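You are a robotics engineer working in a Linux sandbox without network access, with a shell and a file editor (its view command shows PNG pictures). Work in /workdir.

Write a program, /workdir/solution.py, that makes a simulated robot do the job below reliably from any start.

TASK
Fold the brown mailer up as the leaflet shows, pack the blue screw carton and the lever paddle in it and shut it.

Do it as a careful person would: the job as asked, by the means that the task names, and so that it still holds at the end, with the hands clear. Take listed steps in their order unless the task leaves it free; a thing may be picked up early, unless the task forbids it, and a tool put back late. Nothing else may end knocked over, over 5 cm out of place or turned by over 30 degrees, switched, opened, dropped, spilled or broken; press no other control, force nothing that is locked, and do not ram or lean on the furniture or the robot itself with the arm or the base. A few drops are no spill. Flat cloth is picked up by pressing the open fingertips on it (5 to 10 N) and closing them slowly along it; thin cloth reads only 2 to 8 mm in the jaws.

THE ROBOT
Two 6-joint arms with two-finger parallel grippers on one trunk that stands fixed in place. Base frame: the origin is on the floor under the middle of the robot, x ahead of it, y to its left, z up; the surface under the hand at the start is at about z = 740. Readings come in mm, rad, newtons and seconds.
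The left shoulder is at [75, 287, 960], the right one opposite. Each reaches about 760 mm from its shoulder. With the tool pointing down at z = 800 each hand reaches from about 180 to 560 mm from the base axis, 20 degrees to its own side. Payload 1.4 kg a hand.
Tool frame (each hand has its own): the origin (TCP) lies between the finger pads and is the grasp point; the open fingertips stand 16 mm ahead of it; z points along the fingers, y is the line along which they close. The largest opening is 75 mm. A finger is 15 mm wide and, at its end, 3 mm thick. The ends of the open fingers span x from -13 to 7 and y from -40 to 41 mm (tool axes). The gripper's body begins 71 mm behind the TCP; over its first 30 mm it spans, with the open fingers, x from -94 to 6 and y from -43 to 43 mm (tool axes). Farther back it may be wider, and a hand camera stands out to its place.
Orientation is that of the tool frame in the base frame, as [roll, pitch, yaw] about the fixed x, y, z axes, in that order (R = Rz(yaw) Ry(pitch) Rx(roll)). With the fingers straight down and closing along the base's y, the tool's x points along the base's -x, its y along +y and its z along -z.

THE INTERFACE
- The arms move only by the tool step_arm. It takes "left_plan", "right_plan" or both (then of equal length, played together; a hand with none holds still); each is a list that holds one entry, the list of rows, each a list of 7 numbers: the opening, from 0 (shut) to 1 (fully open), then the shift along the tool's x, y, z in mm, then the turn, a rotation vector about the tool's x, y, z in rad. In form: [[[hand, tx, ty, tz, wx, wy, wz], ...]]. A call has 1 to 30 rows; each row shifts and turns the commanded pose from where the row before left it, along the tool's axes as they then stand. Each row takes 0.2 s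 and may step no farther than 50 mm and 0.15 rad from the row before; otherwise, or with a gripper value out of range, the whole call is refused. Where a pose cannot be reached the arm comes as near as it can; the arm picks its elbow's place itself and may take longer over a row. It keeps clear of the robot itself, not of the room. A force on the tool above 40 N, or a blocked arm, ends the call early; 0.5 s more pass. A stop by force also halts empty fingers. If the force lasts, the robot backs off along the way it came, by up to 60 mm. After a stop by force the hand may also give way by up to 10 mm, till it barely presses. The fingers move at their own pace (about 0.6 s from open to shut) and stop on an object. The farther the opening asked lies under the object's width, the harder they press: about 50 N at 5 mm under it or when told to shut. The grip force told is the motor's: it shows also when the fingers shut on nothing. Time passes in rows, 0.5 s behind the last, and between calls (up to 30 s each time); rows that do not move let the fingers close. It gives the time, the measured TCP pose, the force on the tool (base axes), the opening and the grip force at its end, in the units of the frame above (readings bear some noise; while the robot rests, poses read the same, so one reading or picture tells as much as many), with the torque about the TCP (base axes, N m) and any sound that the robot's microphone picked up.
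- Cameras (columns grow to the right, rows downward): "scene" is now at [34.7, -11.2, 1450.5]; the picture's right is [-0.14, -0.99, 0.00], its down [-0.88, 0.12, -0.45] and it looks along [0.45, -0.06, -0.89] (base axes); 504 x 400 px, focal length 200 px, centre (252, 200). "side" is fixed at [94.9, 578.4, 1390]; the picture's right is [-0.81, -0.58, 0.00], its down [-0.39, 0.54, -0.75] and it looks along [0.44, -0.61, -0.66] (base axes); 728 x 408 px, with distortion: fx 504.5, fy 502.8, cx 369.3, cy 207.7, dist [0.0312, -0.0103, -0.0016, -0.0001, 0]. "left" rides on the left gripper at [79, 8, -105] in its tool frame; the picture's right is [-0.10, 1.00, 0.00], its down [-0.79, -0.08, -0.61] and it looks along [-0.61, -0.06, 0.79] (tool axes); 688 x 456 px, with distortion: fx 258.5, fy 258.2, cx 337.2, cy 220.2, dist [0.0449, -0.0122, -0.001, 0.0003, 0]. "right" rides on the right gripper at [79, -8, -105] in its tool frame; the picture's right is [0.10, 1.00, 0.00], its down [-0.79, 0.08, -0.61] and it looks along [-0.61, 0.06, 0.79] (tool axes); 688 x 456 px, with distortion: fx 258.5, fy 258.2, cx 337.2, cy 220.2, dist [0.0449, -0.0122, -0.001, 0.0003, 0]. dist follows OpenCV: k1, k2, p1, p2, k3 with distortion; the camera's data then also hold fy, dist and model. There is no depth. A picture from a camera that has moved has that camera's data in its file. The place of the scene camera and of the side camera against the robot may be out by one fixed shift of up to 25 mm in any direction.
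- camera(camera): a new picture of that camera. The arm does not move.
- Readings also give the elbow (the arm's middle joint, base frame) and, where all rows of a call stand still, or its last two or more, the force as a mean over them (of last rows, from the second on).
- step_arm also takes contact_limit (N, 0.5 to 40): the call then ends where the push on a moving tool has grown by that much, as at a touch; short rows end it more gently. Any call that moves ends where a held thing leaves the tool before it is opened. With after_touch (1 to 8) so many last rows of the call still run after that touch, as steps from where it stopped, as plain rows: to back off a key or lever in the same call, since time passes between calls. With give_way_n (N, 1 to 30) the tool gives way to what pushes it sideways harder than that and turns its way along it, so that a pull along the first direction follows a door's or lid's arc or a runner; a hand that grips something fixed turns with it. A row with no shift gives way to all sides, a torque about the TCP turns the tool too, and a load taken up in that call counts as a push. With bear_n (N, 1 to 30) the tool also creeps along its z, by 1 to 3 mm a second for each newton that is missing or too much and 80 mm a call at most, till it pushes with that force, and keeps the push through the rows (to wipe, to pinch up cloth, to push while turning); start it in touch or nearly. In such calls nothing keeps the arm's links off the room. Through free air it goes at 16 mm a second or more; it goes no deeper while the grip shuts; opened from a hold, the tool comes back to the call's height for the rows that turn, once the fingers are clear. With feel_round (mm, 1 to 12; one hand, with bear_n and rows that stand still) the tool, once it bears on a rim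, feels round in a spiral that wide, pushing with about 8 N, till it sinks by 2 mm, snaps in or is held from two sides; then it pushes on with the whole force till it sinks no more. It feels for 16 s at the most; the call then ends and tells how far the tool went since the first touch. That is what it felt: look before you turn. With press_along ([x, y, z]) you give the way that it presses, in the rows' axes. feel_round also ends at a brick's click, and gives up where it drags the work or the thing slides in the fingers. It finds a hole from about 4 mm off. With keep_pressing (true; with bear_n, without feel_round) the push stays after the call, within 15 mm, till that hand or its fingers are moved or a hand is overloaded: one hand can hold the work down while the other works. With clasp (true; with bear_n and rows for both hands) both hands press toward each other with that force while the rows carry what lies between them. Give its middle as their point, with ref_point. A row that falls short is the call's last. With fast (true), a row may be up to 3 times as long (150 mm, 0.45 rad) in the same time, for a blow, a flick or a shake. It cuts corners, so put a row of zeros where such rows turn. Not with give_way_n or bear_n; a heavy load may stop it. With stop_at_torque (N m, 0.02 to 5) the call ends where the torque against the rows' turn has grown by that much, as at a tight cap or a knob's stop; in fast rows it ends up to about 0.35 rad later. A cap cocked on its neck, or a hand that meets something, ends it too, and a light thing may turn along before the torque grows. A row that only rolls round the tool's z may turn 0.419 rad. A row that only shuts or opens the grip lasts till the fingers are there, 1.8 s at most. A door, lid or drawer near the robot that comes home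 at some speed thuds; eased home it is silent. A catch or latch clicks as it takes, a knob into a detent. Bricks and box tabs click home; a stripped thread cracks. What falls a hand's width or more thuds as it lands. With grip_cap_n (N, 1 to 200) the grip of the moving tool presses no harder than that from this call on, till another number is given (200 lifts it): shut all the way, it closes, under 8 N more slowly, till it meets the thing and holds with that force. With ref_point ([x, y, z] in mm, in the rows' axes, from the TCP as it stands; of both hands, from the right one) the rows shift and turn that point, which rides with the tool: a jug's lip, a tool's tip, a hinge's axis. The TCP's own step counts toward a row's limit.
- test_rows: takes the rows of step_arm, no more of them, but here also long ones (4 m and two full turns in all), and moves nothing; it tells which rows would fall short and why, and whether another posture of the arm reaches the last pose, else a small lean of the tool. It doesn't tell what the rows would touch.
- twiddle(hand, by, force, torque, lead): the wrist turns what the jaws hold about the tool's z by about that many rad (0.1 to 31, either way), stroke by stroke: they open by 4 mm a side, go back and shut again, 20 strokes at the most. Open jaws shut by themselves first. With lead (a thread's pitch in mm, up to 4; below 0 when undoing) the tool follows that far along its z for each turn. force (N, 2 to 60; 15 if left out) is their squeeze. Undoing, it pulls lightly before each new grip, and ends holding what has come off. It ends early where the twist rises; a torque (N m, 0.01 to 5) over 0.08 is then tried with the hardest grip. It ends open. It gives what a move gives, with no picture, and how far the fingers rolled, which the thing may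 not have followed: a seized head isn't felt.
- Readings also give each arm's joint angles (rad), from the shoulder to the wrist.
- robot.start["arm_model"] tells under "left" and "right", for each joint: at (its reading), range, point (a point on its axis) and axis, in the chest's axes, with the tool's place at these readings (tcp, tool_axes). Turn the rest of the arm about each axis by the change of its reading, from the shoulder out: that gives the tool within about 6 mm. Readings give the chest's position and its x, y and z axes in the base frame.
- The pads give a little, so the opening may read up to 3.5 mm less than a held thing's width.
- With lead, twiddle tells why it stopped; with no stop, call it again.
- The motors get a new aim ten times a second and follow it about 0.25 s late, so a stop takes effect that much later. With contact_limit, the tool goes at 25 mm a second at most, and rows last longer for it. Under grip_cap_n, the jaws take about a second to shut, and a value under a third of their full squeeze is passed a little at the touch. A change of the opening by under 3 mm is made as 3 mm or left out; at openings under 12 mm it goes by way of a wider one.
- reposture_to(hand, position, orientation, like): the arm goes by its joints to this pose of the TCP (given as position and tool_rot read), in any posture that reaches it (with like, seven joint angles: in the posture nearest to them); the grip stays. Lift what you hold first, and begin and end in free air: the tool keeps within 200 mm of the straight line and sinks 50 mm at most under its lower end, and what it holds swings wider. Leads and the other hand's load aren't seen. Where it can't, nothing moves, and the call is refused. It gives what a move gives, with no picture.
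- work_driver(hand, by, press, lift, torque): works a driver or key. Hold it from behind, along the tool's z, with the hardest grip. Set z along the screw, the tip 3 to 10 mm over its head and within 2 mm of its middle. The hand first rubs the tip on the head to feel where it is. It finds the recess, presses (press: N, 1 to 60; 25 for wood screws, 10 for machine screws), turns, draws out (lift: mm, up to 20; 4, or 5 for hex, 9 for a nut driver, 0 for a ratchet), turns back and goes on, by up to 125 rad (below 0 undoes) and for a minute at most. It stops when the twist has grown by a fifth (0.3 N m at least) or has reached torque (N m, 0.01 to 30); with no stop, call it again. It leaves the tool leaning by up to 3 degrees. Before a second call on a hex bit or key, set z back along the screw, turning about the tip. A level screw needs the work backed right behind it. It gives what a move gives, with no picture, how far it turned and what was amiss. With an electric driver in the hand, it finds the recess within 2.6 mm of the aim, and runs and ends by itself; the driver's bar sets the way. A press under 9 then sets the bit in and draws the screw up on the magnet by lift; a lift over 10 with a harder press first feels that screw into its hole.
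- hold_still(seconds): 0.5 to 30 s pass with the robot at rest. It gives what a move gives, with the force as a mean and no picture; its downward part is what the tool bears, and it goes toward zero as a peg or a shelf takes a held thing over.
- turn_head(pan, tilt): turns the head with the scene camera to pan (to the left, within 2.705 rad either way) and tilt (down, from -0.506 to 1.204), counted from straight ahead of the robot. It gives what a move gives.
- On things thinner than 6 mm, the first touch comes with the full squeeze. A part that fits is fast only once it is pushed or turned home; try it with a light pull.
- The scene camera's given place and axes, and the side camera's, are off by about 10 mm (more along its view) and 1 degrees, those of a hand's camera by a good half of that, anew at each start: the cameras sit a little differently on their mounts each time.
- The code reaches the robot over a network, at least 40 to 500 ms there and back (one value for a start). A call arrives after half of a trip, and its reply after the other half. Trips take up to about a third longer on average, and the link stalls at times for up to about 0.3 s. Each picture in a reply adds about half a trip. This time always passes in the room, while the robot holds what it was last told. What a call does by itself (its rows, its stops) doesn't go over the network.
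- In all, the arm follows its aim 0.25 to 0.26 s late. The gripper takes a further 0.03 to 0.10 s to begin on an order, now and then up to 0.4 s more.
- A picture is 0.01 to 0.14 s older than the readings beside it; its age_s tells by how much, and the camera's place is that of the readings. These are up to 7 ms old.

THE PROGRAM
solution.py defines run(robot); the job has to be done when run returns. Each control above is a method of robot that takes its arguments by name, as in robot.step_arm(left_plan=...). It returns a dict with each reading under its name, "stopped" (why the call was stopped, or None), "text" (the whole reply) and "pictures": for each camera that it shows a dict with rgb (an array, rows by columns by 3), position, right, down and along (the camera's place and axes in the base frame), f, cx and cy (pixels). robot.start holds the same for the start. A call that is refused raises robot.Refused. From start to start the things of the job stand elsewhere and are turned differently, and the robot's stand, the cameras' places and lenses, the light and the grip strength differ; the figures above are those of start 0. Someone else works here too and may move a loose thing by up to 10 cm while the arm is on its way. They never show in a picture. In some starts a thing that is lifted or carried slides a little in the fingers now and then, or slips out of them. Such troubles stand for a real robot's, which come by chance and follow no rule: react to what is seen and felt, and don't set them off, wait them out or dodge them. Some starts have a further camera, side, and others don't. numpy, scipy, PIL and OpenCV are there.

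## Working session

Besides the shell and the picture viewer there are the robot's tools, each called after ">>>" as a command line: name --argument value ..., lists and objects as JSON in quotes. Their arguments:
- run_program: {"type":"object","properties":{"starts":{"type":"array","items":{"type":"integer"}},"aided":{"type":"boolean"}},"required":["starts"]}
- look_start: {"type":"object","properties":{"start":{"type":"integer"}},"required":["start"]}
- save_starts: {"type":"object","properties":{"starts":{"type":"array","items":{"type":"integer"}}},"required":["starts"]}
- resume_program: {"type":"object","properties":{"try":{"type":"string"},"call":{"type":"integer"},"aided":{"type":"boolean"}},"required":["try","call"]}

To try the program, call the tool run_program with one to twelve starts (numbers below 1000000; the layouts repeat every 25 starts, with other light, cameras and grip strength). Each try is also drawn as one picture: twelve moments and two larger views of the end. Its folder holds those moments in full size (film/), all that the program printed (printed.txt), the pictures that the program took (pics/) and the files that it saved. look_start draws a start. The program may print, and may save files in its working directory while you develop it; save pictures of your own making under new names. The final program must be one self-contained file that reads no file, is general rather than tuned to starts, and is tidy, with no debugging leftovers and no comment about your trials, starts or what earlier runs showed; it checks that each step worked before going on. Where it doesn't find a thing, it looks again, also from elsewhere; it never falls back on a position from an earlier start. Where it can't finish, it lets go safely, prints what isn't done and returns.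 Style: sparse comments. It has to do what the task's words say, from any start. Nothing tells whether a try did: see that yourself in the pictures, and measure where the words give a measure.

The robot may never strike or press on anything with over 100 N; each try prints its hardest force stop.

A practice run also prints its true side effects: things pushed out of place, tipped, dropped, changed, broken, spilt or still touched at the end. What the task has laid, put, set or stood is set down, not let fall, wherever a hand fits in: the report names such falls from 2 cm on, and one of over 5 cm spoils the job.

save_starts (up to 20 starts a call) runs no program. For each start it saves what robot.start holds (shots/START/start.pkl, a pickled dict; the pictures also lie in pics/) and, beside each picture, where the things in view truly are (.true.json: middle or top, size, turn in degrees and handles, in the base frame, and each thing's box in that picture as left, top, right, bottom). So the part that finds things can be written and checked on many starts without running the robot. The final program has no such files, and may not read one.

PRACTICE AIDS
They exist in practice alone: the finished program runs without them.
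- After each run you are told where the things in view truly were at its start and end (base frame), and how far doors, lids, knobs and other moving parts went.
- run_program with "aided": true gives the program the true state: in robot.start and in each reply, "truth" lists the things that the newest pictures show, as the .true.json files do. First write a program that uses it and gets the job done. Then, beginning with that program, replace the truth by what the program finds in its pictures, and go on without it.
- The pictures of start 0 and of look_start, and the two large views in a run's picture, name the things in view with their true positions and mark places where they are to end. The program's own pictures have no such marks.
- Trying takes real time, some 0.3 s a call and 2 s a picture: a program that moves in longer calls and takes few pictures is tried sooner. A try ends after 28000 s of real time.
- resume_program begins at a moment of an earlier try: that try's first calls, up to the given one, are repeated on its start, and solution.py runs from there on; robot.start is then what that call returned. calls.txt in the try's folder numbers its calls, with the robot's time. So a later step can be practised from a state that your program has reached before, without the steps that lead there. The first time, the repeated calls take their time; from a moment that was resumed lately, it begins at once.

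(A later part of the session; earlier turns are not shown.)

```bash
cd /workdir; wc -l dev/p*.py solution.py; cat dev/p3_scout.py
```

```text
   478 dev/p1_core.py
   327 dev/p2_see.py
   126 dev/p3_scout.py
   162 dev/p4_hands.py
   850 dev/p5_job.py
    38 dev/plan.py
  1914 solution.py
  3895 total


# ---------------------------------------------------------------- keeping track

# Where a hand looks from: the spot it looks at, its height, and the swing, lean and sway of its fingers.
STATIONS = [(-60, 110, 150, 0, 0, 0), (-40, 60, 110, 50, 5, -20), (0, 30, 130, 95, 10, 10), (0, -40, 70, 30, 25, 15),
            (-70, 0, 100, -20, -10, -10), (-30, 30, 140, -60, 10, 15), (20, 90, 90, -95, 20, -10), (-40, 120, 60, -20, 30, 0),
            (-90, 20, 60, -50, 5, 15)]


class Scout(Rig):
    """Knows where the mailer is and how its creases stand, and calibrates the arms and the scene camera on it."""

    def __init__(self, robot):
        super().__init__(robot)
        self.box = self.eye = self.edge = self.sides = None
        self.angles, self.slack = {}, set()
        self.views, self.tips, self.empty, self.places = [], {}, {}, {}

    def at(self, x, y, z, heading=0, pitch=0, roll=0):
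        """A fingertip pose in the box's frame; heading counts from the direction of the lid."""
        return self.box @ pose([x, y, z], facing(90 + heading, pitch, roll))

    def slant(self, spot, azimuth=0, lean=0, heading=0):
        """A fingertip pose in the box's frame, the fingers leant toward azimuth; both angles count left from the lid's way."""
        toward = about(UP, 90 + azimuth)
        return self.box @ pose(spot, toward @ about([0, -1, 0], lean) @ toward.T @ facing(90 + heading))

    def hinge(self, name, along=0):
        return self.box @ folded(self.angles)[PANELS[name][0]] @ CREASES[name][0] @ pose([0, along, 0])

    def parked(self, arm):
        return pose([270, arm.side * 450, 960], facing(arm.side * 10))

    def park(self, *arms):
        self.travel({arm: [arm.above(arm.goal, max(150, arm.goal[2, 3] - TABLE)), self.parked(arm)] for arm in arms or self.arms})

    def scene(self):
        picture = self.look()
        if self.eye is not None:
            picture.place = self.eye
        return picture

    def find_blank(self):
        self.park()
        for pan, tilt in ((0, 1.1), (0.25, 1.0), (-0.25, 1.0)):
            self.take(self.robot.turn_head(pan=pan, tilt=tilt))
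            picture = self.look()
            blank = search_blank(picture)
            if blank is not None:
                self.box = fit_mailer([picture], blank, {}, {}, 20, [0]).box
                return True

    def observe(self, loose=None, hands=()):
        """Updates the mailer's place and the loose creases, given with how many degrees each may be off; tells how far it had moved."""
        pictures, before = [self.scene(), *map(self.look, hands)], self.box
        free = {**dict.fromkeys(self.slack, 8), **(loose or {})}
        fits = [fit_mailer(pictures, *scan_mailer(pictures, self.box, self.angles, free, shift), free, 8, [0] + [1.5] * len(hands))
                for shift in (0.1, 6, 35)]
        fit = max(fits, key=lambda f: f.share - moved(before, f.box) / 2000)
        report(self, pictures, fit, loose)
        if fit.share < 0.2:
            if min(gap(arm.goal, self.box)[0] for arm in self.arms) < 300:  # an arm hides it
                return 0
            raise Failed("the mailer is not in sight")
        self.box = fit.box
        self.angles.update({name: fit.angles[name] for name in loose or ()})
        return moved(before, self.box)

    def viewpoint(self, arm, target, height, swing, lean, sway):
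        """A pose from which the hand's camera sees the target above its own fingers."""
        spot = target + height * UP
        for _ in range(4):
            T = arm.leaning(spot, arm.bearing(spot) + arm.side * swing, lean, arm.side * sway)
            camera = T @ pose(-TIP) @ arm.mount
            ray = camera[:3, :3] @ [0, -0.3, 1]
            spot = spot + 0.8 * (target - camera[:3, 3] - ray * (target[2] - camera[2, 3]) / ray[2])
            spot[0] = max(spot[0], 260)
        return T

    def survey(self, arm):
        """One hand looks at the flat blank from several sides."""
        middle, pictures = apply(self.box, [0, 50, 0]), []
        for dx, dy, *station in STATIONS:
            self.travel({arm: self.viewpoint(arm, middle + [dx, arm.side * dy, 0], *station)}, grips={arm: [1]})
            pictures.append(self.look(arm))
        self.park(arm)
        starts, views = [self.box @ pose([x, y, 0]) for x in (-60, -30, 0, 30, 60) for y in (-60, -30, 0, 30, 60)], []
        blank = max((fit_mailer(pictures[:1], B, {}, {}, 20, [0], (30, 20, 12, 8, 4)) for B in starts), key=lambda f: f.share).box
        for picture in pictures:
            fit = fit_mailer([picture], blank, {}, {}, 0, [15], (30, 20, 12, 8, 4, 3, 3))
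            if fit.share > 0.25:
                views.append((picture, inv(blank) @ fit.cameras[0], np.linalg.inv(fit.covariance[3:, 3:]), 0))
        self.tips[arm] = fingertip_pixels(pictures)
        return views

    def calibrate(self):
        views = self.survey(self.left) + self.survey(self.right)
        if self.observe() > 3 or len(views) < 14 or any(tips is None for tips in self.tips.values()):
            return False
        (blank,), misfit = calibrate(self.arms, views, self.tips, [self.box])
        note("calibration", np.round(misfit, 1), *(np.round(a.cal, 1) for a in self.arms))
        picture = self.look()
        picture.place = blank @ inv(self.box) @ picture.place
        self.eye = picture.place = fit_mailer([picture], blank, {}, {}, 0, [12]).cameras[0]
        self.box, (self.edge, self.sides), self.views = blank, table_edges(picture), views
        for arm in self.arms:
            arm.goal = arm.tip()
        return True

    def find_item(self, item):
        """Looks for an item on the table: from the head, then from each hand."""
        self.park()
        bounds = (self.edge - 10, self.edge + 460), (-620, 620)
        place = search_item(self.scene(), item, *bounds)
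        for arm in self.arms:
            for x, y in ((120, 450), (300, 380), (200, 150)):
                if place is None:
                    target = np.array([self.edge + x, arm.side * y, TABLE])
                    self.travel({arm: self.viewpoint(arm, target, 260, 0, 10, 0)}, grips={arm: [1]})
                    place = search_item(self.look(arm), item, *bounds)
                    self.park(arm)
        if place is None:
            raise Failed(f"the {item.name} is not in sight")
        self.places[item.name] = place
        return place
```

```bash
cd /workdir; cat dev/p5_job.py | sed -n 1,430p
```

```text
# ---------------------------------------------------------------- front and back walls

class Walls(Hands):
    lifts = 0

    def turned(self, side):
        """Where the mailer lies while its long walls are folded: the lid toward that side."""
        return flat(max(370, self.edge + 62), -80 * side, -90 + 85 * side)

    def square(self):
        """Where the mailer lies for the rest of the job: the lid away from the robot."""
        return flat(max(396, self.edge + 70), 0, -90)

    def lid_side(self):
        return 1 if wrap(yaw_of(self.box) + 90) > 0 else -1

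    def front_forks(self, pitches):
        return [(arm, Fork(arm, self.hinge("front", along), way, pitch))
                for pitch in pitches for along in (-28, 28, -60, 60) for arm in self.arms for way in (1, -1)]

    def lifters(self):
        """The hands and forks that can lift the front wall where it lies."""
        for arm, fork in self.front_forks((0, 8, 16)):
            poses = raised(fork(-5, 3, 0, 75), 95), fork(-12, 3, -3, 60), fork(5, 3, 46, 75), fork(-12, 3, 46, 20)
            if fork.force > 24 and all(arm.reaches(T, 32) for T in poses) and arm.strength(fork(0, 3, 42, 62)) > 18:
                yield arm, fork

    def strokes(self, goals):
        """Ways to push the blank by its edge, best first: the fingertip's track and where the blank ends."""
        found, limit = [], max(self.edge + 430, apply(self.box, EDGE_POINTS)[:, 0].max() + 3)
        items = np.array([place[:3, 3] for place in self.places.values()])
        for x, y, way, s, skew in ((*edge, s, skew) for edge in PUSH_EDGES for s in (1, -1) for skew in (-25, 0, 25)):
            point, inward = np.array([s * x, y, 0]), about(UP, way)[0] * [s, -1, 0]
            force, lever = about(UP, skew) @ inward, point - BALANCE
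            spin = np.cross(lever, force) / GYRATION ** 2
            scale = 10 / np.linalg.norm(force + np.cross(spin, lever))
            step = pose(BALANCE) @ pose(force * scale, turn(spin * scale)) @ pose(-BALANCE)
            box, track = self.box, [apply(self.box, point - d * inward) for d in (17, 10, 3)]
            for _ in range(16):
                box = box @ step
                outline = apply(box, EDGE_POINTS[::3])
                track = track + [apply(box, point - 3 * inward)]
                if outline[:, 0].max() > limit or np.linalg.norm(outline[:, None] - items, axis=-1).min() < 50:
                    break
                if min(spot[0] for spot in track) > self.edge + 30 and apply(box, BALANCE)[0] > self.edge + 60:
                    found.append((min(moved(box, goal) + 80 * gap(box, goal)[1] for goal in goals), track, box))
        return [stroke[1:] for stroke in sorted(found, key=lambda stroke: stroke[0])]

    def shove(self, goals):
        """Slides the flat blank toward one of the goals with a fingertip on the table behind its edge."""
        for track, box in self.strokes(goals):
            arm, way = self.arm_at(np.sign(track[0][1] + track[-1][1])), unit(track[-1] - track[0])
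            tries = (pose(R=about(UP, arm.bearing(track[0])) @ facing(0, lean)) for lean in (0, 10, 20, 30))
            T = next((T for T in tries if T[:3, 2] @ way < 0.15 and all(
                arm.reaches(pose(spot) @ T) for spot in (track[0] + 70 * UP, track[-1], track[-1] + 70 * UP))), None)
            if T is not None:
                break
        else:
            raise Failed("no hand can move the mailer")
        path = [pose(spot - 3 * UP) @ T for spot in track]
        note('shove', arm.name, apply(inv(self.box), track[2]), track[0], track[-1], T[:3, 2], '->', box[:2, 3], wrap(yaw_of(box) + 90))
        self.travel({arm: raised(path[0], 70)}, grips={arm: [0]})
        if self.observe() < 6:
            self.move({arm: raised(path[0], 10)}, step=18, free=False, exact=2)
            self.follow({arm: [raised(path[0], h) for h in (7, 4, 1, 0)]}, push={arm: [down(f) for f in (0, 2, 5, 8)]})
            push = 7 * way - 7 * UP
            for k in range(0, len(path) + 3, 4):
                self.follow({arm: (path + path[-1:] * 3)[k:k + 4]}, push={arm: push}, rest=2)
                dbg(f'shoved {push}', arm, None)
                push = push + np.clip(0.15 * (arm.goal - arm.tip())[:3, 3], -3, 3) * [1, 1, 0]
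            self.box = box
        self.rise(arm)
        self.park(arm)
        self.observe()

    def draw_near(self):
        """Moves the blank until a hand can lift its front wall."""
        s, turned = self.lid_side(), abs(wrap(yaw_of(self.box) + 90))
        if not any(self.lifters()):
            self.shove([flat(max(390, self.edge + 75), y * s, -90 + s * np.clip(turned, *span))
                        for y, span in ((90, (55, 80)), (-55, (100, 125)))])
        return any(self.lifters())

    def stand_front(self):
        """Lifts the front wall far enough to serve as a handle."""
        angle = self.angles.get("front", 0)
        if angle < HANDLE and self.draw_near():
            self.slack.add("front")
            choices = list(self.lifters())
            self.lifts += 1
            self.lift(*choices[(self.lifts - 1) % len(choices)], 64.9, (32, 42, 40, 38) if angle < 15 else (42, 38))
            self.park()
            self.angles["front"] = 38
            self.observe({"front": 25})
        return self.angles.get("front", 0) >= HANDLE

    def astride_front(self, fork, width):
        """Where jaws of this width have the leaning front wall between them."""
        rest = np.radians(min(self.angles["front"], 90))
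        depth = min(65 * np.sin(rest) - 12, 36)
        angle = max(rest, np.arctan2(depth, width - CARD))
        z, play = 20 * np.sin(rest) + 45 * np.sin(angle) - depth, width - CARD - depth / np.tan(angle)
        return fork(z / np.tan(angle) - CARD / 2 - min(0.6 * play, 20), z, 0, width)

    def take_front(self, arm, fork):
        """Closes the jaws round the front wall and follows it up as they stand it upright."""
        widths, start = np.r_[67:20:-8, 20:2:-4], self.astride_front(fork, 75)
        over_lid = [arm.above(start, h) for h in (250, 170) if "lid" in self.slack]
        self.travel({arm: over_lid + [raised(start, 75)]}, grips={arm: [1]}, grip_cap_n=200)
        self.move({arm: start}, step=18, free=False)
        dbg('astride', arm, fork.frame)
        self.follow({arm: [self.astride_front(fork, w) for w in widths]}, grips={arm: widths / 75}, grip_cap_n=40, rest=0)
        self.pinch(arm, 40, "front wall")
        self.angles["front"] = max(self.angles["front"], 44)

    def bring(self, goal):
        """Slides the mailer toward goal by its front wall, as far as one grip allows."""
        if not self.stand_front():
            return False
        angle = np.radians(max(self.angles["front"], 44))
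        recoil = pose([0, 11 / np.tan(angle) + 28 * np.cos(angle), 0])
        count = 2 + int(max(gap(self.box, goal)[0] / 22, gap(self.box, goal)[1] / 0.09))
        way = [between(self.box, goal @ inv(recoil), k / count) for k in range(count + 1)]
        best = (0,)
        for arm, fork in self.front_forks((20, 8, 30)):
            grip = inv(self.box) @ fork(-CARD / 2, 33, 0, CARD)
            if best[0] <= count and all(arm.reaches(raised(self.astride_front(fork, 75), h)) for h in (0, 75)):
                reach = next((k for k, B in enumerate(way) if not arm.reaches(raised(B @ grip, 56))), count + 1)
                best = max(best, (reach, arm, fork), key=lambda c: c[0])
        if best[0] < 2:
            raise Failed("no hand can move the mailer")
        reach, arm, fork = best
        note('bring', arm.name, reach, count + 1, fork.pitch, fork.way)
        self.take_front(arm, fork)
        grip = inv(self.box) @ fork(-CARD / 2, apply(inv(fork.frame), arm.tip()[:3, 3])[2], 0, CARD)
        self.follow({arm: [raised(B @ grip, 3) for B in way[:reach]] + [way[reach - 1] @ grip]}, rest=2)
        dbg('brought', arm, None)
        self.box = way[reach - 1] @ recoil
        self.let_go(arm, 0.7, 80)
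        self.park(arm)
        self.observe({"front": 15})
        return moved(self.box, goal) < 25

    def turn_sideways(self):
        return self.bring(self.turned(self.lid_side()))

    def turn_square(self):
        return self.bring(self.square())

    def lift_tuck(self):
        s = self.lid_side()
        arm = self.arm_at(s)
        self.slack.add("tuck")
        self.lift(arm, Fork(arm, self.hinge("tuck", -20 * s), -s), 58.4, (35, 38))
        self.angles["tuck"] = 25
        return True

    def raise_back(self):
        """A finger goes in under the tuck flap, swings lid and back wall over and flattens the wall on the floor."""
        s = self.lid_side()
        arm, holder = self.arm_at(s), self.arm_at(-s)
        self.hold(holder, self.slant([-10 * s, -20, 4], 0, 24, -90 * s))
        self.observe()

        def finger(y, z, lean):
            return self.slant([-10 * s, y, z], 180, lean, -90 * s)

        crease, low, steep = self.hinge("back"), finger(0, 0, 55)[:3, :3], finger(0, 0, 48)[:3, :3]
        self.travel({arm: finger(315, 75, 55)}, grips={arm: [0]})
        self.move({arm: finger(305, 6, 55)}, step=15, free=False)
        self.move({arm: finger(270, 5, 55)}, step=8, free=False)
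        self.slack |= {"back", "lid", ("back ear", 1), ("back ear", -1)}
        arc = [(10 * s, *station) for station in BACK_ARC]
        self.sweep(arm, crease, arc[:9], low, 3)
        dbg('up', arm, crease)
        self.sweep(arm, crease, arc[8:], [low] + [steep] * 3, 4.8, step=8)
        self.flatten(arm, crease)
        self.sweep(arm, crease, [(10 * s, 150, 55), (10 * s, 60, 55)], steep, 0)
        self.release(holder, 90)
        self.move({arm: [finger(200, 50, 48), arm.above(finger(240, 0, 20), 230)]}, step=35)
        self.park()
        self.angles.update({"back": 80, "lid": -28, ("back ear", 1): -34, ("back ear", -1): -34})
        self.observe({"back": 25, "lid": 20, "tuck": 15, ("back ear", 1): 15, ("back ear", -1): 15})
        return self.angles["back"] > 72

    def raise_front(self):
        s = self.lid_side()
        arm, holder = self.arm_at(-s), self.arm_at(s)
        spot, start = self.at(-55 * s, 22, 4, -90 * s, 10), self.slant([40 * s, -135, 35], 0, 52, -90 * s)
        self.travel({holder: [holder.above(spot, h) for h in (250, 170, 100)]})
        self.hold(holder, spot)
        self.travel({arm: raised(start, 70)}, grips={arm: [0]})
        self.move({arm: start}, step=20)
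        crease, orient = self.hinge("front"), start[:3, :3]
        self.slack |= {("front ear", 1), ("front ear", -1)}
        self.sweep(arm, crease, [(40 * s, 24, 78), (40 * s, 36, 58), (40 * s, 100, 56)], orient, 3.5)
        self.sweep(arm, crease, [(40 * s, 100, 56), (40 * s, 150, 56)], orient, 4.5)
        self.flatten(arm, crease)
        self.sweep(arm, crease, [(40 * s, 160, 56), (40 * s, 75, 58), (40 * s, 60, 90)], orient, 0)
        self.release(holder, 90)
        self.move({holder: holder.above(spot, 250)})
        self.park()
        self.angles.update({"front": 85, ("front ear", 1): -34, ("front ear", -1): -34})
        self.observe({"front": 20, "back": 8, "lid": 8, ("front ear", 1): 15, ("front ear", -1): 15})
        return self.angles["front"] > 74


# Where the blank's right half can be pushed: a point on its edge and the way into the card.
PUSH_EDGES = [(200, 52.5, -90), (200, -52.5, 90), (227.5, 0, 180), (141, -86, 180), (141, 86, 180), (50, -121.4, 90), (108, -118, 90),
              (138, 187, 180), (116, 211.5, -109), (77, 256, 180), (35, 289.5, -90)]
BALANCE, GYRATION = np.array([0, 57, 0]), 145
HANDLE = 26  # degrees from which the jaws get round the front wall


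# The finger's way round the back wall's crease: angle and radius.
BACK_ARC = [(1, 213), (8, 205), (20, 196), (32, 188), (48, 178), (66, 165), (76, 110), (82, 60), (100, 52), (125, 55), (140, 55), (165, 55)]


# ---------------------------------------------------------------- ears and side walls

class Sides(Walls):
    def steady(self, arm):
        """One hand pins the floor on its own side, clear of walls and lid."""
        s = -arm.side
        T = self.slant([s * 30, -19, 4], s * 60, 28, s * 22)
        self.travel({arm: [raised(arm.goal, max(0, TABLE + 110 - arm.goal[2, 3])), raised(T, 110)]}, grips={arm: [0]})
        self.hold(arm, T)

    def fold_ear(self, arm, s):
        """Swings a back ear flat against its wall; s is 1 on the right."""
        x, z = np.array([s, 0, 0]), np.array([0, -1, 0])
        crease = self.box @ pose([s * 90, HALF_DEPTH, CARD / 2], about([1, 0, 0], -BACK_SAG) @ np.c_[x, np.cross(z, x), z])
        for k, (retreat, path) in enumerate(EAR_PATHS):
            stations = [(s * height, angle, radius) for height, angle, radius, *_ in path]
            poses = [arm.eased(pose(apply(crease, about([0, -1, 0], angle) @ [radius, along, 0]),
                                    self.slant([0, 0, 0], s * azimuth, lean, s * heading)[:3, :3]))
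                     for (along, angle, radius), (*_, azimuth, lean, heading) in zip(stations, path)]
            turns = [T[:3, :3] for T in poses]
            outside = pose(poses[0][:3, 3] + self.box[:3, :3] @ [s * 50, 0, 0], turns[0])
            if k == 0:
                self.travel({arm: arm.above(outside, 85)}, grips={arm: [0]})
            self.move({arm: [arm.above(outside, 40), poses[0]]}, step=22)
            dbg('start', arm, crease)
            self.sweep(arm, crease, stations, turns, 0.8, step=9, rest=2)
            dbg('end', arm, crease)
            if retreat:
                back = [(along, angle, radius + 6) for along, angle, radius in stations[:-retreat - 1:-1]]
                self.sweep(arm, crease, back, turns[:-retreat - 1:-1], 0, step=20, rest=0)
            self.follow({arm: [arm.tip() @ pose([0, 0, -d]) for d in (12, 35, 65)]}, rest=0)
        dbg('back', arm, crease)

    def turn_ear(self, arm, s):
        """Takes a front ear between the nearly shut jaws, turns it in beyond square and leaves it square."""
        def fork(angle, radius, pitch, aside=0, height=41, sag=6):
            wall = self.box @ pose([s * 90, -HALF_DEPTH, CARD / 2], about([1, 0, 0], sag) @ about(UP, 90 - s * (90 - angle)))
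            return wall @ pose([radius, s * aside, height], facing(0, pitch))

        start = fork(12, 24, -16, -24, sag=2)
        self.travel({arm: raised(start, 55)}, grips={arm: [0.72]})
        self.move({arm: start}, step=18, free=False, exact=3)
        dbg('start', arm, None)
        path = [fork(12, r, -16, aside, sag=3) for r, aside in ((27, -21), (30, -17), (33, -12), (35, -7), (36, -4))]
        self.follow({arm: path}, grips={arm: [0.6, 0.45, 0.3, 0.16, 0.06]}, rest=2)
        dbg('caught', arm, None)
        pitch = lambda angle: np.interp(angle, (12, 60, 110, 158), (-16, 4, 18, 24))
        self.follow({arm: [fork(a, 36 + a / 27, pitch(a)) for a in np.linspace(12, 163, 21)]}, rest=2)
        dbg('turned', arm, None)
        self.follow({arm: [fork(a, 40, 22, sag=sag) for a, sag in zip(np.linspace(148, 96, 6), np.linspace(6, 0, 6))]})
        self.pinch(arm, 14, "front ear")
        self.follow({arm: [arm.tip()]}, grips={arm: [0.3]})
        self.rise(arm, height=70)

    def right_wall(self, arm, f, sag):
        """Takes the front or back wall by the ear on this hand's side and turns it upright."""
        s = -arm.side
        hinge = self.box @ pose([0, f * HALF_DEPTH, CARD / 2])
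        grip = inv(hinge) @ self.at(s * 90, f * 27, 33, 0, 24 + 6 * f)
        path = [hinge @ pose(R=about([1, 0, 0], -f * a)) @ grip for a in np.linspace(sag, -6, 3 + int(sag / 5))]
        self.travel({arm: raised(path[0], 55)}, grips={arm: [0.45]})
        self.move({arm: path[0]}, step=18, free=False)
        self.pinch(arm, 14, "ear")
        self.follow({arm: path[1:]}, push={arm: self.box[:3, :3] @ [0, -1.5 * f, -3]}, rest=2)
        dbg('righted', arm, None)

    def lift_side(self, arm):
        """Bends the side flap's end up, so that a finger gets under it."""
        s = -arm.side
        inner, enough = ("inner", s), 11
        for tops in ((28, 30), (30,), (30,), ()):
            if self.angles.get(inner, 0) > enough:
                return
            if not tops:
                raise Failed("the side flap stays flat")
            held = self.lift(arm, Fork(arm, self.hinge(inner, -30 * s), s, 14), 65.3, tops)
            self.slack.add(inner)
            self.angles[inner], enough = 12, 9 if held else 11
            self.observe({inner: 12})

    def lay_side(self, arm):
        """Presses the side flap's end down again where it stands too steep for a finger to lift the flap by it."""
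        s = -arm.side
        outer, rim, inner = (self.angles.get((name, s), 0) for name in ("outer", "rim", "inner"))
        if outer < 15 and rim + inner > 36:
            fork = Fork(arm, self.hinge(("outer", s)), s)
            start = fork(45, 48, 0, 0, 20)
            self.travel({arm: raised(start, 50)}, grips={arm: [0]})
            self.move({arm: [start, fork(98, 38, 0, 0, 20), fork(112, 16, 0, 0, 20), fork(114, 1, 0, 0, 20)]}, step=9, free=False)
            self.bear(arm, 8)
            self.release(arm, 85)

    def roll_side(self, arm):
        """Stands the outer wall up and turns the inner wall over it into the mailer."""
        s = -arm.side
        self.lay_side(arm)
        fork = Fork(arm, self.hinge(("outer", s)), s)
        start = fork(*SCOOP[0][:6])
        self.travel({arm: raised(start, 85)}, grips={arm: [0]})
        self.move({arm: start}, step=15, free=False)
        half_rolled = {("outer", s): 60, ("rim", s): 45, ("inner", s): 70}
        self.angles.update(half_rolled)
        self.slack |= set(half_rolled)
        self.trace([fork], SCOOP)
        dbg('over', arm, fork.frame)
        if apply(inv(fork.frame), arm.tip()[:3, 3])[0] > 2:
            raise Failed("the side flap does not bend over")
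        self.trace([fork], SCOOP[-1:] + CURL, rest=2)
        dbg('in', arm, fork.frame)
        for load in RIM_LOADS:
            self.press_rim(arm, fork, *load)
        return fork

    def press_rim(self, arm, fork, weight, inward, tips, lean=None, **options):
        """Bears on the side wall's rim with the rail behind the fingers, while the fingertips push or roll outward."""
        T, outward = arm.tip(), fork.frame[:3, 0]
        R = (T if lean is None else fork(0, 0, lean, 0, 50))[:3, :3]
        T = pose(apply(T, RAIL) - R @ RAIL - 2.5 * UP + 0.2 * (tips - inward) * outward, R)
        force = -weight * UP - inward * outward
        self.follow({arm: [T]}, push={arm: np.r_[force + tips * outward, np.cross(R @ RAIL, force)]}, rest=2, **options)
        dbg(f'press {weight} {inward} {tips} {lean} lean {self.lean_of(arm, fork):.0f}', arm, fork.frame)

    def lean_of(self, arm, fork):
        u, _, z = fork.frame[:3, :3].T @ arm.tip()[:3, 2]
        return np.degrees(np.arctan2(u, -z))

    def latch(self, arm, fork):
        """The jaws draw the tabs over their slots and slacken, and the rim is pressed down until the tabs click."""
        s, clicks = -arm.side, self.clicks
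        for _ in range(5):
            u, _, z = apply(inv(fork.frame), arm.tip()[:3, 3])
            wide, lean = max(arm.opening, 26), self.lean_of(arm, fork)
            self.trace([fork], [(u - wide / 2, z - wide / 2 * np.sin(np.radians(lean)), lean, wide, 49, 33, 0, -8),
                                (u - wide / 2, max(z + 5, 21), 0, wide, 47, 33, 0, 0), (-10, max(z + 3, 19), 0, 14, 46, 31, 0, 0)],
                       step=6, grip_cap_n=200)
            self.pinch(arm, 200, "side wall", 4, 20)
            for load in LATCH_LOADS:
                if self.clicks == clicks:
                    self.press_rim(arm, fork, *load, grip_cap_n=2)
            if self.clicks > clicks:
                self.press_rim(arm, fork, *LATCH_LOADS[-1], grip_cap_n=2)
                fixed = {"back": 90, "front": 89, ("back ear", s): 90, ("front ear", s): 90, ("outer", s): 89.6, ("rim", s): 86, ("inner", s): 93}
                self.angles.update(fixed)
                self.slack -= set(fixed)
                return
        raise Failed("the tabs do not click home")

    def slide(self, arm, place):
        """Slides the mailer to this place by the part that the hand holds."""
        if moved(self.box, place) > 10:
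            goal = place @ inv(self.box) @ arm.goal
            self.move({arm: [raised(arm.goal, 2), raised(goal, 2), goal]}, step=8, free=False, rest=2)
            self.box = place
            dbg('slid', arm, None)

    def clamp_side(self, arm):
        """Takes the finished side wall between the jaws and holds the mailer down by it."""
        s = -arm.side
        T = self.at(s * 89.5, 0, 30, 0, 24)
        self.travel({arm: [raised(arm.goal, max(0, TABLE + 100 - arm.goal[2, 3])), raised(T, 70)]}, grips={arm: [0.5]}, grip_cap_n=200)
        self.move({arm: T}, step=18, free=False)
        self.pinch(arm, 25, "side wall", 4, 18)
        self.slide(arm, self.square())
        self.bear(arm, 16)

    def fold_ears(self, arm):
        s, holder = -arm.side, self.arm_at(-arm.side)
        back, front = ("back ear", s), ("front ear", s)
        self.steady(holder)
        self.observe({"back": 8, "lid": 8})
        if self.angles[back] < 50:
            self.fold_ear(arm, s)
            self.angles[back] = 70
            self.observe({"back": 12, back: 35})
        if self.angles[front] < 50:
            self.turn_ear(arm, s)
            self.angles[front] = 82
        self.release(holder, 110)
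        self.park()
        self.observe({"back": 12, "lid": 8, back: 20})
        return self.angles[back] > 50

    def close_right(self):
        arm, holder = self.right, self.left
        fresh = ("outer", 1) not in self.angles
        if fresh:
            self.steady(holder)
            self.lift_side(arm)
            self.release(holder, 110)
        self.right_wall(holder, 1, np.clip(90 - self.angles["back"], 4, 40))
        self.jaws({holder: 0}, grip_cap_n=30)
        self.bear(holder, 16)
        self.angles["back"] = 90
        self.observe({"back": 8})
        if fresh:
            self.right_wall(arm, -1, 6)
            self.let_go(arm)
            self.observe()
        fork = self.roll_side(arm)
        self.unhand(holder, 0.25)  # a back wall that leans in keeps the rim up
        self.latch(arm, fork)
        self.let_go(arm, 0.55, 90)
        self.rise(holder, 90)
        self.observe()
        return True

    def close_left(self):
        arm, holder = self.left, self.right
        self.clamp_side(holder)
        self.observe()
```

```bash
cd /workdir; cat dev/p5_job.py | sed -n 430,850p
```

```text
        self.observe()
        self.lift_side(arm)
        self.latch(arm, self.roll_side(arm))
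        self.let_go(arm, 0.55, 90)
        self.let_go(holder, 0.55, 90)
        self.park()
        self.observe({"lid": 10, "tuck": 10})
        return True


BACK_SAG = 14  # degrees by which the back wall leans outward

# For each stroke at a back ear: how many stations to go back by, then stations of the fingertip's height, angle and radius
# with the azimuth, lean and heading of the fingers.
EAR_PATHS = [
    (0, [(15, -66, 64, 95, 44, -10), (15, -46, 36, 95, 44, -10), (17, -12, 28, 95, 46, -12), (22, 32, 25, 88, 50, -18),
         (27, 76, 26, 78, 53, -24)]),
    (4, [(28, 6, 56, 88, 50, 88), (28, 22, 33, 88, 50, 88), (28, 60, 26, 85, 50, 85), (26, 90, 26, 75, 50, 80),
         (22, 118, 26, 60, 50, 75), (18, 140, 27, 50, 48, 75), (15, 158, 29, 42, 46, 68)]),
]

# The inner fingertip's way round a side wall's crease: u, z, lean, jaw width, pitch, along, push along u and z.
SCOOP = [(160, 8, -52, 0, 20, 10, 0, 0), (148, 3, -52, 0, 20, 10, -0.3, -0.6), (124, 3, -52, 0, 20, 10, -0.8, -0.6),
         (108, 3, -52, 0, 20, 10, -0.8, 0), (86, 3, -52, 0, 20, 10, -1, 0), (77, 17, -52, 0, 22, 10, -0.5, 1.2),
         (65, 44, -46, 0, 30, 15, -0.8, 1.1), (42, 73, -40, 0, 38, 22, -1.3, 0.7), (42, 73, -40, 64, 38, 22, -1.3, 0.7),
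         (-4, 86, -44, 64, 42, 27, -2, 0), (-24, 85, -35, 60, 46, 30, -2, -1.2), (-38, 75, -25, 52, 48, 30, -1, -2.2)]
CURL = [(-39, 55, -22, 50, 49, 31, -0.5, -2.5), (-40, 34, -21, 50, 50, 33, -0.5, -2)]
RAIL = np.array([4, 0, -87])
# Loads on the rim: down, inward, outward at the fingertips, and the fingers' lean.
RIM_LOADS = [(12, 3, 0, -21), (18, 8, 0, -18), (20, 12, 0, -15), (20, 12, 0, -14)]
LATCH_LOADS = [(8, 0, 0), (16, 2, 2), (23, 5, 3)]


# ---------------------------------------------------------------- the two items

class Packer(Sides):
    taken = None
    berth = 18  # mm of extra room between a grasping hand and the robot's platform

    def grasp_pose(self, arm, item, place, choices):
        """How this hand takes the item across its width, or None; a choice is a skew, a pitch and a roll."""
        for skew, pitch, roll in choices:
            for flip in sorted((0, 180), key=lambda a: abs(wrap(yaw_of(place) + a - arm.bearing(place[:3, 3])))):
                toward = np.sign(wrap(arm.bearing(place[:3, 3]) - yaw_of(place) - flip))
                T = place @ pose([item.hold, 0, 5 + 0.3 * roll], facing(flip + toward * skew, pitch, toward * roll))
                if arm.reaches(T, self.berth) and arm.reaches(raised(T, 25), self.berth):
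                    return T

    def pick(self, item, place, choices):
        """Looks again from just above the item and takes it; gives the hand and its pose in the item's frame."""
        arm = self.arm_at(np.sign(place[1, 3]))
        for _ in range(4):
            T = self.grasp_pose(arm, item, place, choices)
            if T is None:
                raise Failed(f"the {item.name} is out of reach")
            self.travel({arm: arm.above(T, 80)}, grips={arm: [1]}, grip_cap_n=200)
            before, (x, y) = place, place[:2, 3]
            place = search_item(self.look(arm), item, (x - 110, x + 110), (y - 110, y + 110))
            if place is None:
                raise Failed(f"the {item.name} is no longer where it was")
            if gap(before, place)[0] < 14:
                break
        T = self.grasp_pose(arm, item, place, choices)
        if T is None:
            raise Failed(f"the {item.name} is out of reach")
        try:
            self.move({arm: raised(T, 24)}, step=18, exact=2.5)
            self.move({arm: T}, step=8, free=False)
        except Stopped as stop:
            self.berth += 10 * stop.short
            raise
        self.pinch(arm, item.squeeze, item.name, 12, item.width + 12)
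        self.taken = arm, T
        return arm, inv(place) @ arm.tip()

    def carry(self, arm, poses):
        if arm.goal[2, 3] < TABLE + 20:
            self.move({arm: raised(arm.goal, 18)}, step=9, free=False, carrying=True)
        self.travel({arm: poses}, carrying=True)

    def put(self, arm, T, over):
        """Carries the held item low through the poses in over, sets it down at T and lets go."""
        self.carry(arm, over)
        self.move({arm: raised(T, 25)}, step=18, free=False, exact=3, carrying=True)
        self.follow({arm: [raised(T, h) for h in (17, 10, 5, 2, 0)]}, rest=2)
        dbg('set', arm, None)
        self.taken = None
        self.let_go(arm, min(1, (arm.opening + 14) / 75), 95)

    def put_back(self):
        """Returns an item that is still in the jaws to where it was taken from."""
        if self.taken:
            (arm, T), self.taken = self.taken, None
            self.jaws({arm: 0})
            if arm.opening > 12:
                clear = [arm.above(arm.goal, 95), arm.above(T, 95)] if gap(arm.goal, self.box)[0] < 170 else []
                self.put(arm, T, clear + [raised(T, 28)])

    def swept(self):
        """Points of the table that the mailer or the hands will pass over while it is folded."""
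        turned, square = self.turned(self.lid_side()), self.square()
        body = EDGE_POINTS[EDGE_POINTS[:, 1] < 130]
        shares = np.linspace(0, 1, 10)
        return np.concatenate([apply(between(self.box, turned, t), EDGE_POINTS[::3]) for t in shares]
                              + [apply(between(turned, square, t), body[::3]) for t in shares]
                              + [square[:3, 3] + np.mgrid[-70:81:15, -300:301:15, 0:1].reshape(3, -1).T])

    def clear_away(self, item):
        """Moves an item that lies in the way, or is awkward to reach, to the side."""
        place, swept = self.find_item(item), self.swept()
        side = np.sign(place[1, 3])

        def room(P):
            return np.linalg.norm(swept - P[:3, 3], axis=1).min()

        def handy(P, least):
            return room(P) > least and abs(P[1, 3]) > 300 and self.grasp_pose(self.arm_at(side), item, P, PLAIN) is not None

        if handy(place, 55):
            return True
        spots = [flat(x, side * y, 0) for x in np.arange(max(330, self.edge + 70), self.edge + 400, 20)
                 for y in np.arange(min(460, self.sides[side] - 65), 250, -20)]
        spot = next(P for P in sorted(spots, key=lambda P: (-min(room(P), 75), np.hypot(P[0, 3] - 400, abs(P[1, 3]) - 460))) if handy(P, 0))
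        arm, grip = self.pick(item, place, PLAIN + SLANTED)
        goals = [spot @ pose(R=about(UP, a)) @ grip for a in range(0, 360, 15)]
        goal = min(filter(arm.reaches, goals), key=lambda G: abs(yaw_of(G @ inv(pose(R=facing())))))
        self.put(arm, goal, [raised(goal, 28)])
        return handy(self.find_item(item), 50)

    def pack(self, item):
        least = self.empty.setdefault(item.name, self.filled()) + 450
        if self.filled() < least:
            place = self.find_item(item)
            if gap(place, self.box)[0] < 70:
                return True
            if self.grasp_pose(self.arm_at(np.sign(place[1, 3])), item, place, PLAIN) is None:
                self.clear_away(item)
                place = self.find_item(item)
            arm, grip = self.pick(item, place, PLAIN)
            slot = min((pose([item.slot, 13, CARD], about(UP, a)) @ grip for a in (90, -90)),
                       key=lambda G: gap(self.box @ G, self.at(0, 0, 0))[1])

            def beside(distance, height):
                return self.box @ pose([-arm.side * distance, -10, height], slot[:3, :3])

            # The hand turns well away from the standing lid.
            outward = max(0, 330 - arm.side * (arm.goal[1, 3] - self.box[1, 3]))
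            self.carry(arm, [arm.near(pose([0, arm.side * outward, 18]) @ arm.goal), beside(320, 28)])
            self.observe()
            self.put(arm, self.box @ slot, [beside(200, 28), beside(200, 90), raised(self.box @ slot, 85)])
            self.park(arm)
            self.observe()
        return self.filled() > least

    def filled(self):
        """How much of the mailer's floor is covered by something other than card (mm²)."""
        x, y = self.box[:2, 3]
        view = TopView(self.scene(), TABLE + 18, (x - 100, x + 100), (y - 100, y + 100), 2)
        inside = np.all(np.abs(apply(inv(self.box), view.points)[..., :2]) < (76, 48), -1)
        area = 4 * (inside & (view.tone < -0.25)).sum()
        note('filled', area)
        return area


PLAIN = [(0, pitch, roll) for pitch in (30, 20) for roll in (0, 6, 12)]
SLANTED = [(0, 8, 12), (15, 32, 12), (0, 42, 12), (15, 42, 15), (30, 42, 15), (0, 0, 0), (0, -15, 0), (0, -15, 12)]


# ---------------------------------------------------------------- the lid

class Job(Packer):
    def wing_fork(self, arm, along, pitch):
        s = -arm.side
        return Fork(arm, self.hinge(("wing", s), s * along), s, pitch)

    def take_lid(self, arm):
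        """Pinches the lid and its flat wing from the side, which stands the lid upright."""
        self.angles["lid"] = 0
        fork = self.wing_fork(arm, -28, -20)
        self.travel({arm: arm.near(fork(76, 16, -90, 75, along=10))}, grips={arm: [1]}, grip_cap_n=200)
        self.move({arm: fork(-17, 16, -90, 75)}, step=18, exact=2.5)
        dbg('astride', arm, fork.frame)
        widths = (66, 57, 48, 39, 30, 21, 12)
        self.follow({arm: [fork(-17, min(16, w / 2), -90, w) for w in widths]}, grips={arm: [w / 75 for w in widths]}, rest=0)
        self.pinch(arm, 30, "lid")
        self.slide(arm, self.square())
        arm.grasp = inv(self.lid()) @ arm.tip()

    def lid(self, angle=None):
        return self.box @ folded(self.angles if angle is None else {"back": 90, "lid": angle})["lid"]

    def swing_lid(self, arms, angle, weight=8):
        """Turns the lid to this angle by the hands that hold it."""
        steps = np.linspace(self.angles["lid"], angle, 3 + int(abs(angle - self.angles["lid"]) / 6))[1:]
        self.follow({arm: [self.lid(a) @ arm.grasp for a in steps] for arm in arms}, push={arm: down(weight) for arm in arms}, rest=2)
        self.angles = {**self.angles, "lid": angle}
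        dbg('swung', arms[0], None)

    def fold_flap(self, arm, crease, start, end, stiffness, wing=None):
        """One finger pushes a flap of the lid round its crease, while the other passes behind the lid."""
        def station(angle, radius, width=56, push=1.0):
            c, s = np.cos(np.radians(angle)), np.sin(np.radians(angle))
            force = push * np.clip(20 + angle, 0, 29 + 0.4 * angle) * stiffness / radius
            return radius * c, radius * s, np.interp(angle, (0, 100), (-78, -90)), width, crease.pitch, 0, -s * force, c * force

        angle, radius, push = start - 26, 47, 1.0
        first = station(angle, radius, push=0)
        outside = crease(first[0] + 34, *first[1:4])
        self.travel({arm: [arm.near(outside @ pose([0, 0, -30])), outside]}, grips={arm: [56 / 75]}, grip_cap_n=200)
        self.move({arm: crease(*first[:4])}, step=18, exact=2.5)
        for _ in range(9):
            goal = min(angle + 34, end)
            self.trace([crease], [station(angle, radius, push=push), station(goal, np.interp(goal, (0, 120), (46, 36)), push=push)], step=9)
            if wing:  # the mailer twists under the push
                self.angles[wing], local = goal, inv(self.box) @ crease.frame
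                self.observe({wing: 15})
                crease.frame = self.box @ local
            u, _, z = apply(inv(crease.frame), arm.tip()[:3, 3]) + [0, 0, 28]
            before, angle, radius = angle, np.degrees(np.arctan2(z, u)), np.hypot(u, z)
            dbg(f'arc {angle:.0f} {radius:.0f} {push:.1f}', arm, crease.frame)
            push += 0.4 * (angle < before + 16)
            if goal == end and angle > end - 12:
                return station(angle, radius)
        raise Failed("a flap of the lid does not fold")

    def fold_tuck(self, arm):
        crease = Fork(arm, self.hinge("tuck", -25), 1, 20)
        self.fold_flap(arm, crease, 22, 118, 2.5)
        self.leave_flap(arm, crease, 56)

    def fold_wing(self, arm, along):
        """Folds this hand's wing well in and keeps it between the jaws, against the lid."""
        crease = self.wing_fork(arm, along, -17)
        self.flatten_wings([crease], self.fold_flap(arm, crease, 0, 118, 1.7, ("wing", -arm.side)))

    def flatten_wings(self, forks, *stations):
        self.trace(forks, [*stations, (-21, 28, -90, 31, -17, 0, -1.5, -1), (-24, 16, -90, 18, -17, 0, -1, 0),
                           (-24, 7, -90, 9, -17, 0, 0, 0)], step=8)
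        for fork in forks:
            self.pinch(fork.arm, 22, "folded wing", 3.3, 12)
            fork.arm.grasp = inv(self.lid()) @ fork.arm.goal
            self.angles["wing", -fork.arm.side] = 172

    def leave_wing(self, arm, width=30):
        self.leave_flap(arm, self.wing_fork(arm, 0, -17), width)
        self.angles["wing", -arm.side] = WING_REST

    def take_wings(self):
        """Takes the lid again by both folded wings at once, so that the two pushes cancel."""
        self.angles.update({("wing", 1): WING_REST, ("wing", -1): WING_REST})
        self.observe({"lid": 15, "tuck": 10})
        forks, start = [self.wing_fork(arm, 4, -17) for arm in self.arms], (50, 27, -90, 50, -17, 0, 0, 0)
        self.travel({fork.arm: [fork.arm.near(fork(u, *start[1:6])) for u in (90, 50)] for fork in forks},
                    grips={arm: [50 / 75] for arm in self.arms}, grip_cap_n=200)
        dbg('beside', self.left, forks[0].frame)
        self.flatten_wings(forks, start, (0, 27, -90, 50, -17, 0, -1, 0), (-14, 28, -90, 44, -17, 0, -2.5, -0.5))
        self.bear(self.left, 8)
        self.leave_wing(self.right)
        self.park(self.right)

    def ridge(self, arm, elevation):
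        return Fork(arm, self.lid(90 - elevation) @ CREASES["tuck"][0] @ pose([0, -30, 0]), 1, 15)

    def shut_lid(self, arm, holder):
        """Leads the tuck flap in behind the front wall and presses the lid home."""
        crease = self.ridge(arm, 47)
        T = crease(*RIDGE[0][:6])
        self.travel({arm: [arm.near(arm.goal @ pose([0, 0, -30])), arm.eased(self.slant([150, 0, 200], 70, 45, 90)), arm.near(T @ pose([0, 0, -35]))]},
                    grips={arm: [RIDGE[0][3] / 75]}, grip_cap_n=200)
        self.move({arm: T}, step=15, exact=2)
        dbg('astride', arm, crease.frame)
        self.trace([crease], RIDGE[:3], step=8)
        dbg('ridge', arm, crease.frame)
        self.trace([crease], RIDGE[2:], step=8, rest=2)
        dbg('ridge', arm, crease.frame)
        elevations = [e for e in range(44, 24, -3) if holder.reaches(self.lid(90 - e) @ holder.grasp)] or [47]
        forks = [self.ridge(arm, e) for e in elevations]
        self.follow({arm: [fork(*RIDGE[-1][:6]) for fork in forks], holder: [self.lid(90 - e) @ holder.grasp for e in elevations]},
                    push={arm: [-4 * fork.frame[:3, 0] - 1.5 * UP for fork in forks], holder: -4 * UP})
        self.angles["lid"] = 90 - elevations[-1]
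        dbg(f'lowered {elevations[-1]}', holder, None)
        self.leave_wing(holder, 17)
        self.travel({holder: [holder.near(holder.goal @ pose([0, 0, -30])), self.parked(holder)]})
        dbg('holder gone', arm, None)
        self.follow({arm: [self.ridge(arm, e)(*RIDGE[-1][:6]) for e in range(elevations[-1] - 2, 17, -3)]}, push={arm: down(2.5)})
        dbg('entered', arm, None)
        T = arm.tip()
        finger = np.array([0, np.sign(T[:3, 1] @ self.box[:3, 1]), 0])
        spot, upright = apply(T, finger * arm.opening / 2), self.at(0, 0, 0, 90, 15, -6)

        def on_finger(rows):
            path, pushes = [], []
            for place, width, share, weight in rows:
                R = between(T, upright, share)[:3, :3]
                force = -weight * (UP + 0.3 * (place[2] > TABLE + 72) * self.box[:3, 1])
                path.append(pose(place - R @ finger * width / 2, R))
                pushes.append(np.r_[force, np.cross(R @ finger * width / 2, force)])
            self.follow({arm: path}, push={arm: pushes}, grips={arm: [row[1] / 75 for row in rows]})
            dbg(f'on finger {np.round(apply(inv(self.box), apply(arm.tip(), finger * arm.opening / 2)))} {np.round(apply(inv(self.box), place))}', arm, None)

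        on_finger([(spot, w, share, 3.5) for w, share in ((38, 0.12), (41, 0.27), (44, 0.42), (47, 0.56))])
        on_finger([(spot, w, share, 3.5) for w, share in ((52, 0.7), (58, 0.85), (64, 1), (70, 1))])
        home = spot - 4 * self.box[:3, 1] + (TABLE + 70 - spot[2]) * UP
        on_finger([(spot + (home - spot) * t, 70, 1, 5 + 3 * t) for t in (0.25, 0.5, 0.75, 1)])
        for force in (10, 18):
            T = raised(arm.tip(), -2)
            self.follow({arm: [T]}, push={arm: np.r_[-force * UP, np.cross(T[:3, :3] @ finger * 35, -force * UP)]}, rest=2)
            dbg('press', arm, None)
        self.release(arm, 70)

    def leave_flap(self, arm, fork, width=30):
        arm.press = 0
        T = arm.tip()
        self.follow({arm: [T] * 3}, grips={arm: [arm.grip, width / 75]}, grip_cap_n=200)
        self.follow({arm: [pose(T[:3, 3] + d * fork.frame[:3, 0], T[:3, :3]) for d in (6, 14, 24, 36, 50, 70)]})
        dbg('left', arm, fork.frame)

    def fold_lid_flaps(self):
        """Leaves the lid half shut in the left hand, with tuck flap and wings folded."""
        left, right = self.arms
        again = self.angles.get(("wing", -1), 0) > 100
        if again:
            self.take_wings()
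        else:
            self.take_lid(left)
        self.swing_lid([left], 25)
        left.press = 10
        self.observe()
        self.fold_tuck(right)
        self.move({right: right.eased(self.slant([170, 20, 200], 80, 45, 90))})
        self.angles["tuck"] = 65
        if not again:
            self.swing_lid([left], -4)
            self.bear(left, 14)
            self.observe()
            self.fold_wing(right, -18)
            self.bear(right, 14)
            self.leave_flap(left, self.wing_fork(left, -28, -20))
            self.observe()
            self.fold_wing(left, 4)
            self.leave_wing(right)
        self.slide(left, flat(475, 0, -93))  # nearer, the wrist could not follow the lid down
        self.observe()
        self.swing_lid([left], 43, 6)
        self.observe()
        return True

    def lid_angle(self):
        """Measures the lid from the side, where a gap shows best."""
        arm = self.right
        self.travel({arm: [arm.above(arm.goal, 200), arm.eased(self.at(300, -30, 160, 70, 30))]}, grips={arm: [1]})
        self.observe({"lid": 12, "tuck": 10}, [arm])
        return self.angles["lid"]

    def close(self):
        arm = self.right
        if self.angles["lid"] < 72:
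            if self.left.opening > 12:
                self.fold_lid_flaps()
            self.shut_lid(arm, self.left)
            self.angles.update({"lid": 88, "tuck": 88})
        else:
            self.hold(arm, self.at(0, -30, 68, 0, 15), 20)
            self.release(arm, 70)
        shut = self.lid_angle() > 85.5
        self.park()
        return shut

    def let_all_go(self):
        with suppress(Failed):
            self.put_back()
        for arm in sorted(self.arms, key=lambda arm: arm.press):
            with suppress(Failed):
                self.let_go(arm, min(1, arm.opening / 75 + 0.4), 110)
        for arm in self.arms:
            with suppress(Failed):
                self.park(arm)

    def ensure(self, what, step, *arguments):
        """Does a step again until it tells that it has worked."""
        for _ in range(5):
            mark(self, what)
            try:
                if step(*arguments):
                    return
            except Failed as error:
                note('FAILED', what, error)
                self.let_all_go()
                if self.eye is not None:
                    with suppress(Failed):
                        self.observe(dict.fromkeys(self.slack, 15))
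        raise Failed(f"could not {what}")

    def steps(self):
        """The job in its order: what each step is called, what does it, and with what."""
        items = (CARTON, PADDLE)
        make_room = [(f"move the {item.name} aside", self.clear_away, item) for item in items] + [("move the mailer within reach", self.draw_near)]
        return [
            ("find the flat mailer", self.find_blank),
            ("calibrate the arms", self.calibrate),
            *make_room * 2,
            ("lift the front wall", self.stand_front),
            ("turn the mailer sideways", self.turn_sideways),
            ("lift the tuck flap", self.lift_tuck),
            ("raise the back wall", self.raise_back),
            ("raise the front wall", self.raise_front),
            ("turn the mailer square", self.turn_square),
            *((f"fold the {arm.name} ears", self.fold_ears, arm) for arm in self.arms),
            ("roll the right side", self.close_right),
            ("roll the left side", self.close_left),
            *((f"pack the {item.name}", self.pack, item) for item in items),
            ("fold the wings and the tuck flap", self.fold_lid_flaps),
            ("shut the lid", self.close),
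        ]


WING_REST = 103  # degrees that a wing springs back to once it has been folded flat

# The same for the front fingertip round the tuck flap's crease, with the other fingertip ending on the lid.
RIDGE = [(32, 33, -136, 60, 15, 0, 0, 0), (16, 42, -136, 64, 15, 0, -1, 0.5), (1, 42, -134, 61, 15, 0, -3, 0),
         (-12, 38, -129, 50, 15, 0, -4.5, -0.5), (-22, 31, -123, 38, 15, 0, -4.5, 0.5)]
```

```bash
cd /workdir; wc -l runs/106_start60/calls.txt; tail -130 runs/106_start60/calls.txt | cut -c1-130; ls runs/106_start60/pics | tail -40
```

```text
451 runs/106_start60/calls.txt
322 691.9 s step_arm
323 693.2 s step_arm
324 694.9 s step_arm
325 697.7 s step_arm
326 700.1 s step_arm
327 701.8 s step_arm
328 704.8 s step_arm
329 707.3 s step_arm
330 709.5 s step_arm
331 709.9 s camera
332 713.7 s step_arm
333 716.0 s step_arm
334 722.9 s step_arm
335 724.0 s step_arm
336 726.1 s step_arm
337 727.7 s step_arm
338 729.2 s step_arm
339 730.6 s step_arm
340 732.1 s step_arm
341 735.7 s step_arm
342 737.0 s step_arm
343 738.2 s step_arm
344 739.5 s step_arm
345 740.5 s step_arm
346 742.0 s step_arm
347 743.6 s step_arm
348 745.6 s step_arm
349 747.0 s step_arm
350 749.7 s step_arm
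351 752.0 s step_arm
352 754.7 s step_arm
353 756.9 s step_arm
354 760.7 s step_arm
355 761.0 s camera
356 762.1 s camera
357 762.6 s camera
358 764.3 s step_arm
359 764.6 s camera
360 767.3 s step_arm
361 767.6 s camera
362 769.6 s step_arm
363 770.9 s step_arm
364 772.5 s step_arm
365 775.8 s step_arm
366 777.2 s step_arm
367 779.1 s step_arm
368 779.5 s camera
369 783.4 s step_arm
370 785.2 s step_arm
371 787.5 s step_arm
372 790.0 s step_arm
373 792.2 s step_arm
374 796.3 s step_arm
375 796.7 s camera
376 797.5 s camera
377 798.1 s camera
378 798.6 s camera
379 800.3 s step_arm
380 800.6 s camera
381 803.4 s step_arm
382 803.8 s camera
383 805.7 s step_arm
384 806.9 s step_arm
385 808.6 s step_arm
386 814.5 s step_arm
387 816.9 s step_arm
388 819.4 s step_arm
389 821.9 s step_arm
390 824.1 s step_arm
391 826.2 s step_arm
392 828.9 s step_arm
393 829.2 s camera
394 830.2 s camera
395 830.7 s camera
396 832.4 s step_arm
397 832.8 s camera
398 836.8 s step_arm
399 837.1 s camera
400 839.7 s step_arm
401 842.0 s step_arm
402 844.4 s step_arm
403 846.9 s step_arm
404 850.6 s step_arm
405 852.7 s step_arm
406 853.0 s camera
407 854.0 s camera
408 854.5 s camera
409 856.2 s step_arm
410 856.5 s camera
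411 860.4 s step_arm
412 860.7 s camera
413 863.2 s step_arm
414 865.5 s step_arm
415 868.0 s step_arm
416 870.5 s step_arm
417 874.2 s step_arm
418 876.2 s step_arm
419 876.6 s camera
420 877.6 s camera
421 878.1 s camera
422 879.8 s step_arm
423 880.2 s camera
424 884.4 s step_arm
425 884.7 s camera
426 887.2 s step_arm
427 889.5 s step_arm
428 891.8 s step_arm
429 894.3 s step_arm
430 898.2 s step_arm
431 900.4 s step_arm
432 900.7 s camera
433 901.8 s camera
434 902.4 s camera
435 904.0 s step_arm
436 904.4 s camera
437 908.2 s step_arm
438 908.5 s camera
439 911.1 s step_arm
440 913.4 s step_arm
441 915.6 s step_arm
442 918.1 s step_arm
443 922.0 s step_arm
444 924.3 s step_arm
445 924.6 s camera
446 927.5 s step_arm
447 930.0 s step_arm
448 932.3 s step_arm
449 934.8 s step_arm
450 936.9 s step_arm
451 938.9 s step_arm
428_scene.json
428_scene.png
429_scene.json
429_scene.png
431_scene.json
431_scene.png
433_left.json
433_left.png
440_scene.json
440_scene.png
441_scene.json
441_scene.png
442_scene.json
442_scene.png
444_scene.json
444_scene.png
446_left.json
446_left.png
453_scene.json
453_scene.png
454_scene.json
454_scene.png
455_scene.json
455_scene.png
457_scene.json
457_scene.png
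459_left.json
459_left.png
466_scene.json
466_scene.png
467_scene.json
467_scene.png
468_scene.json
468_scene.png
470_scene.json
470_scene.png
472_left.json
472_left.png
479_scene.json
479_scene.png
```

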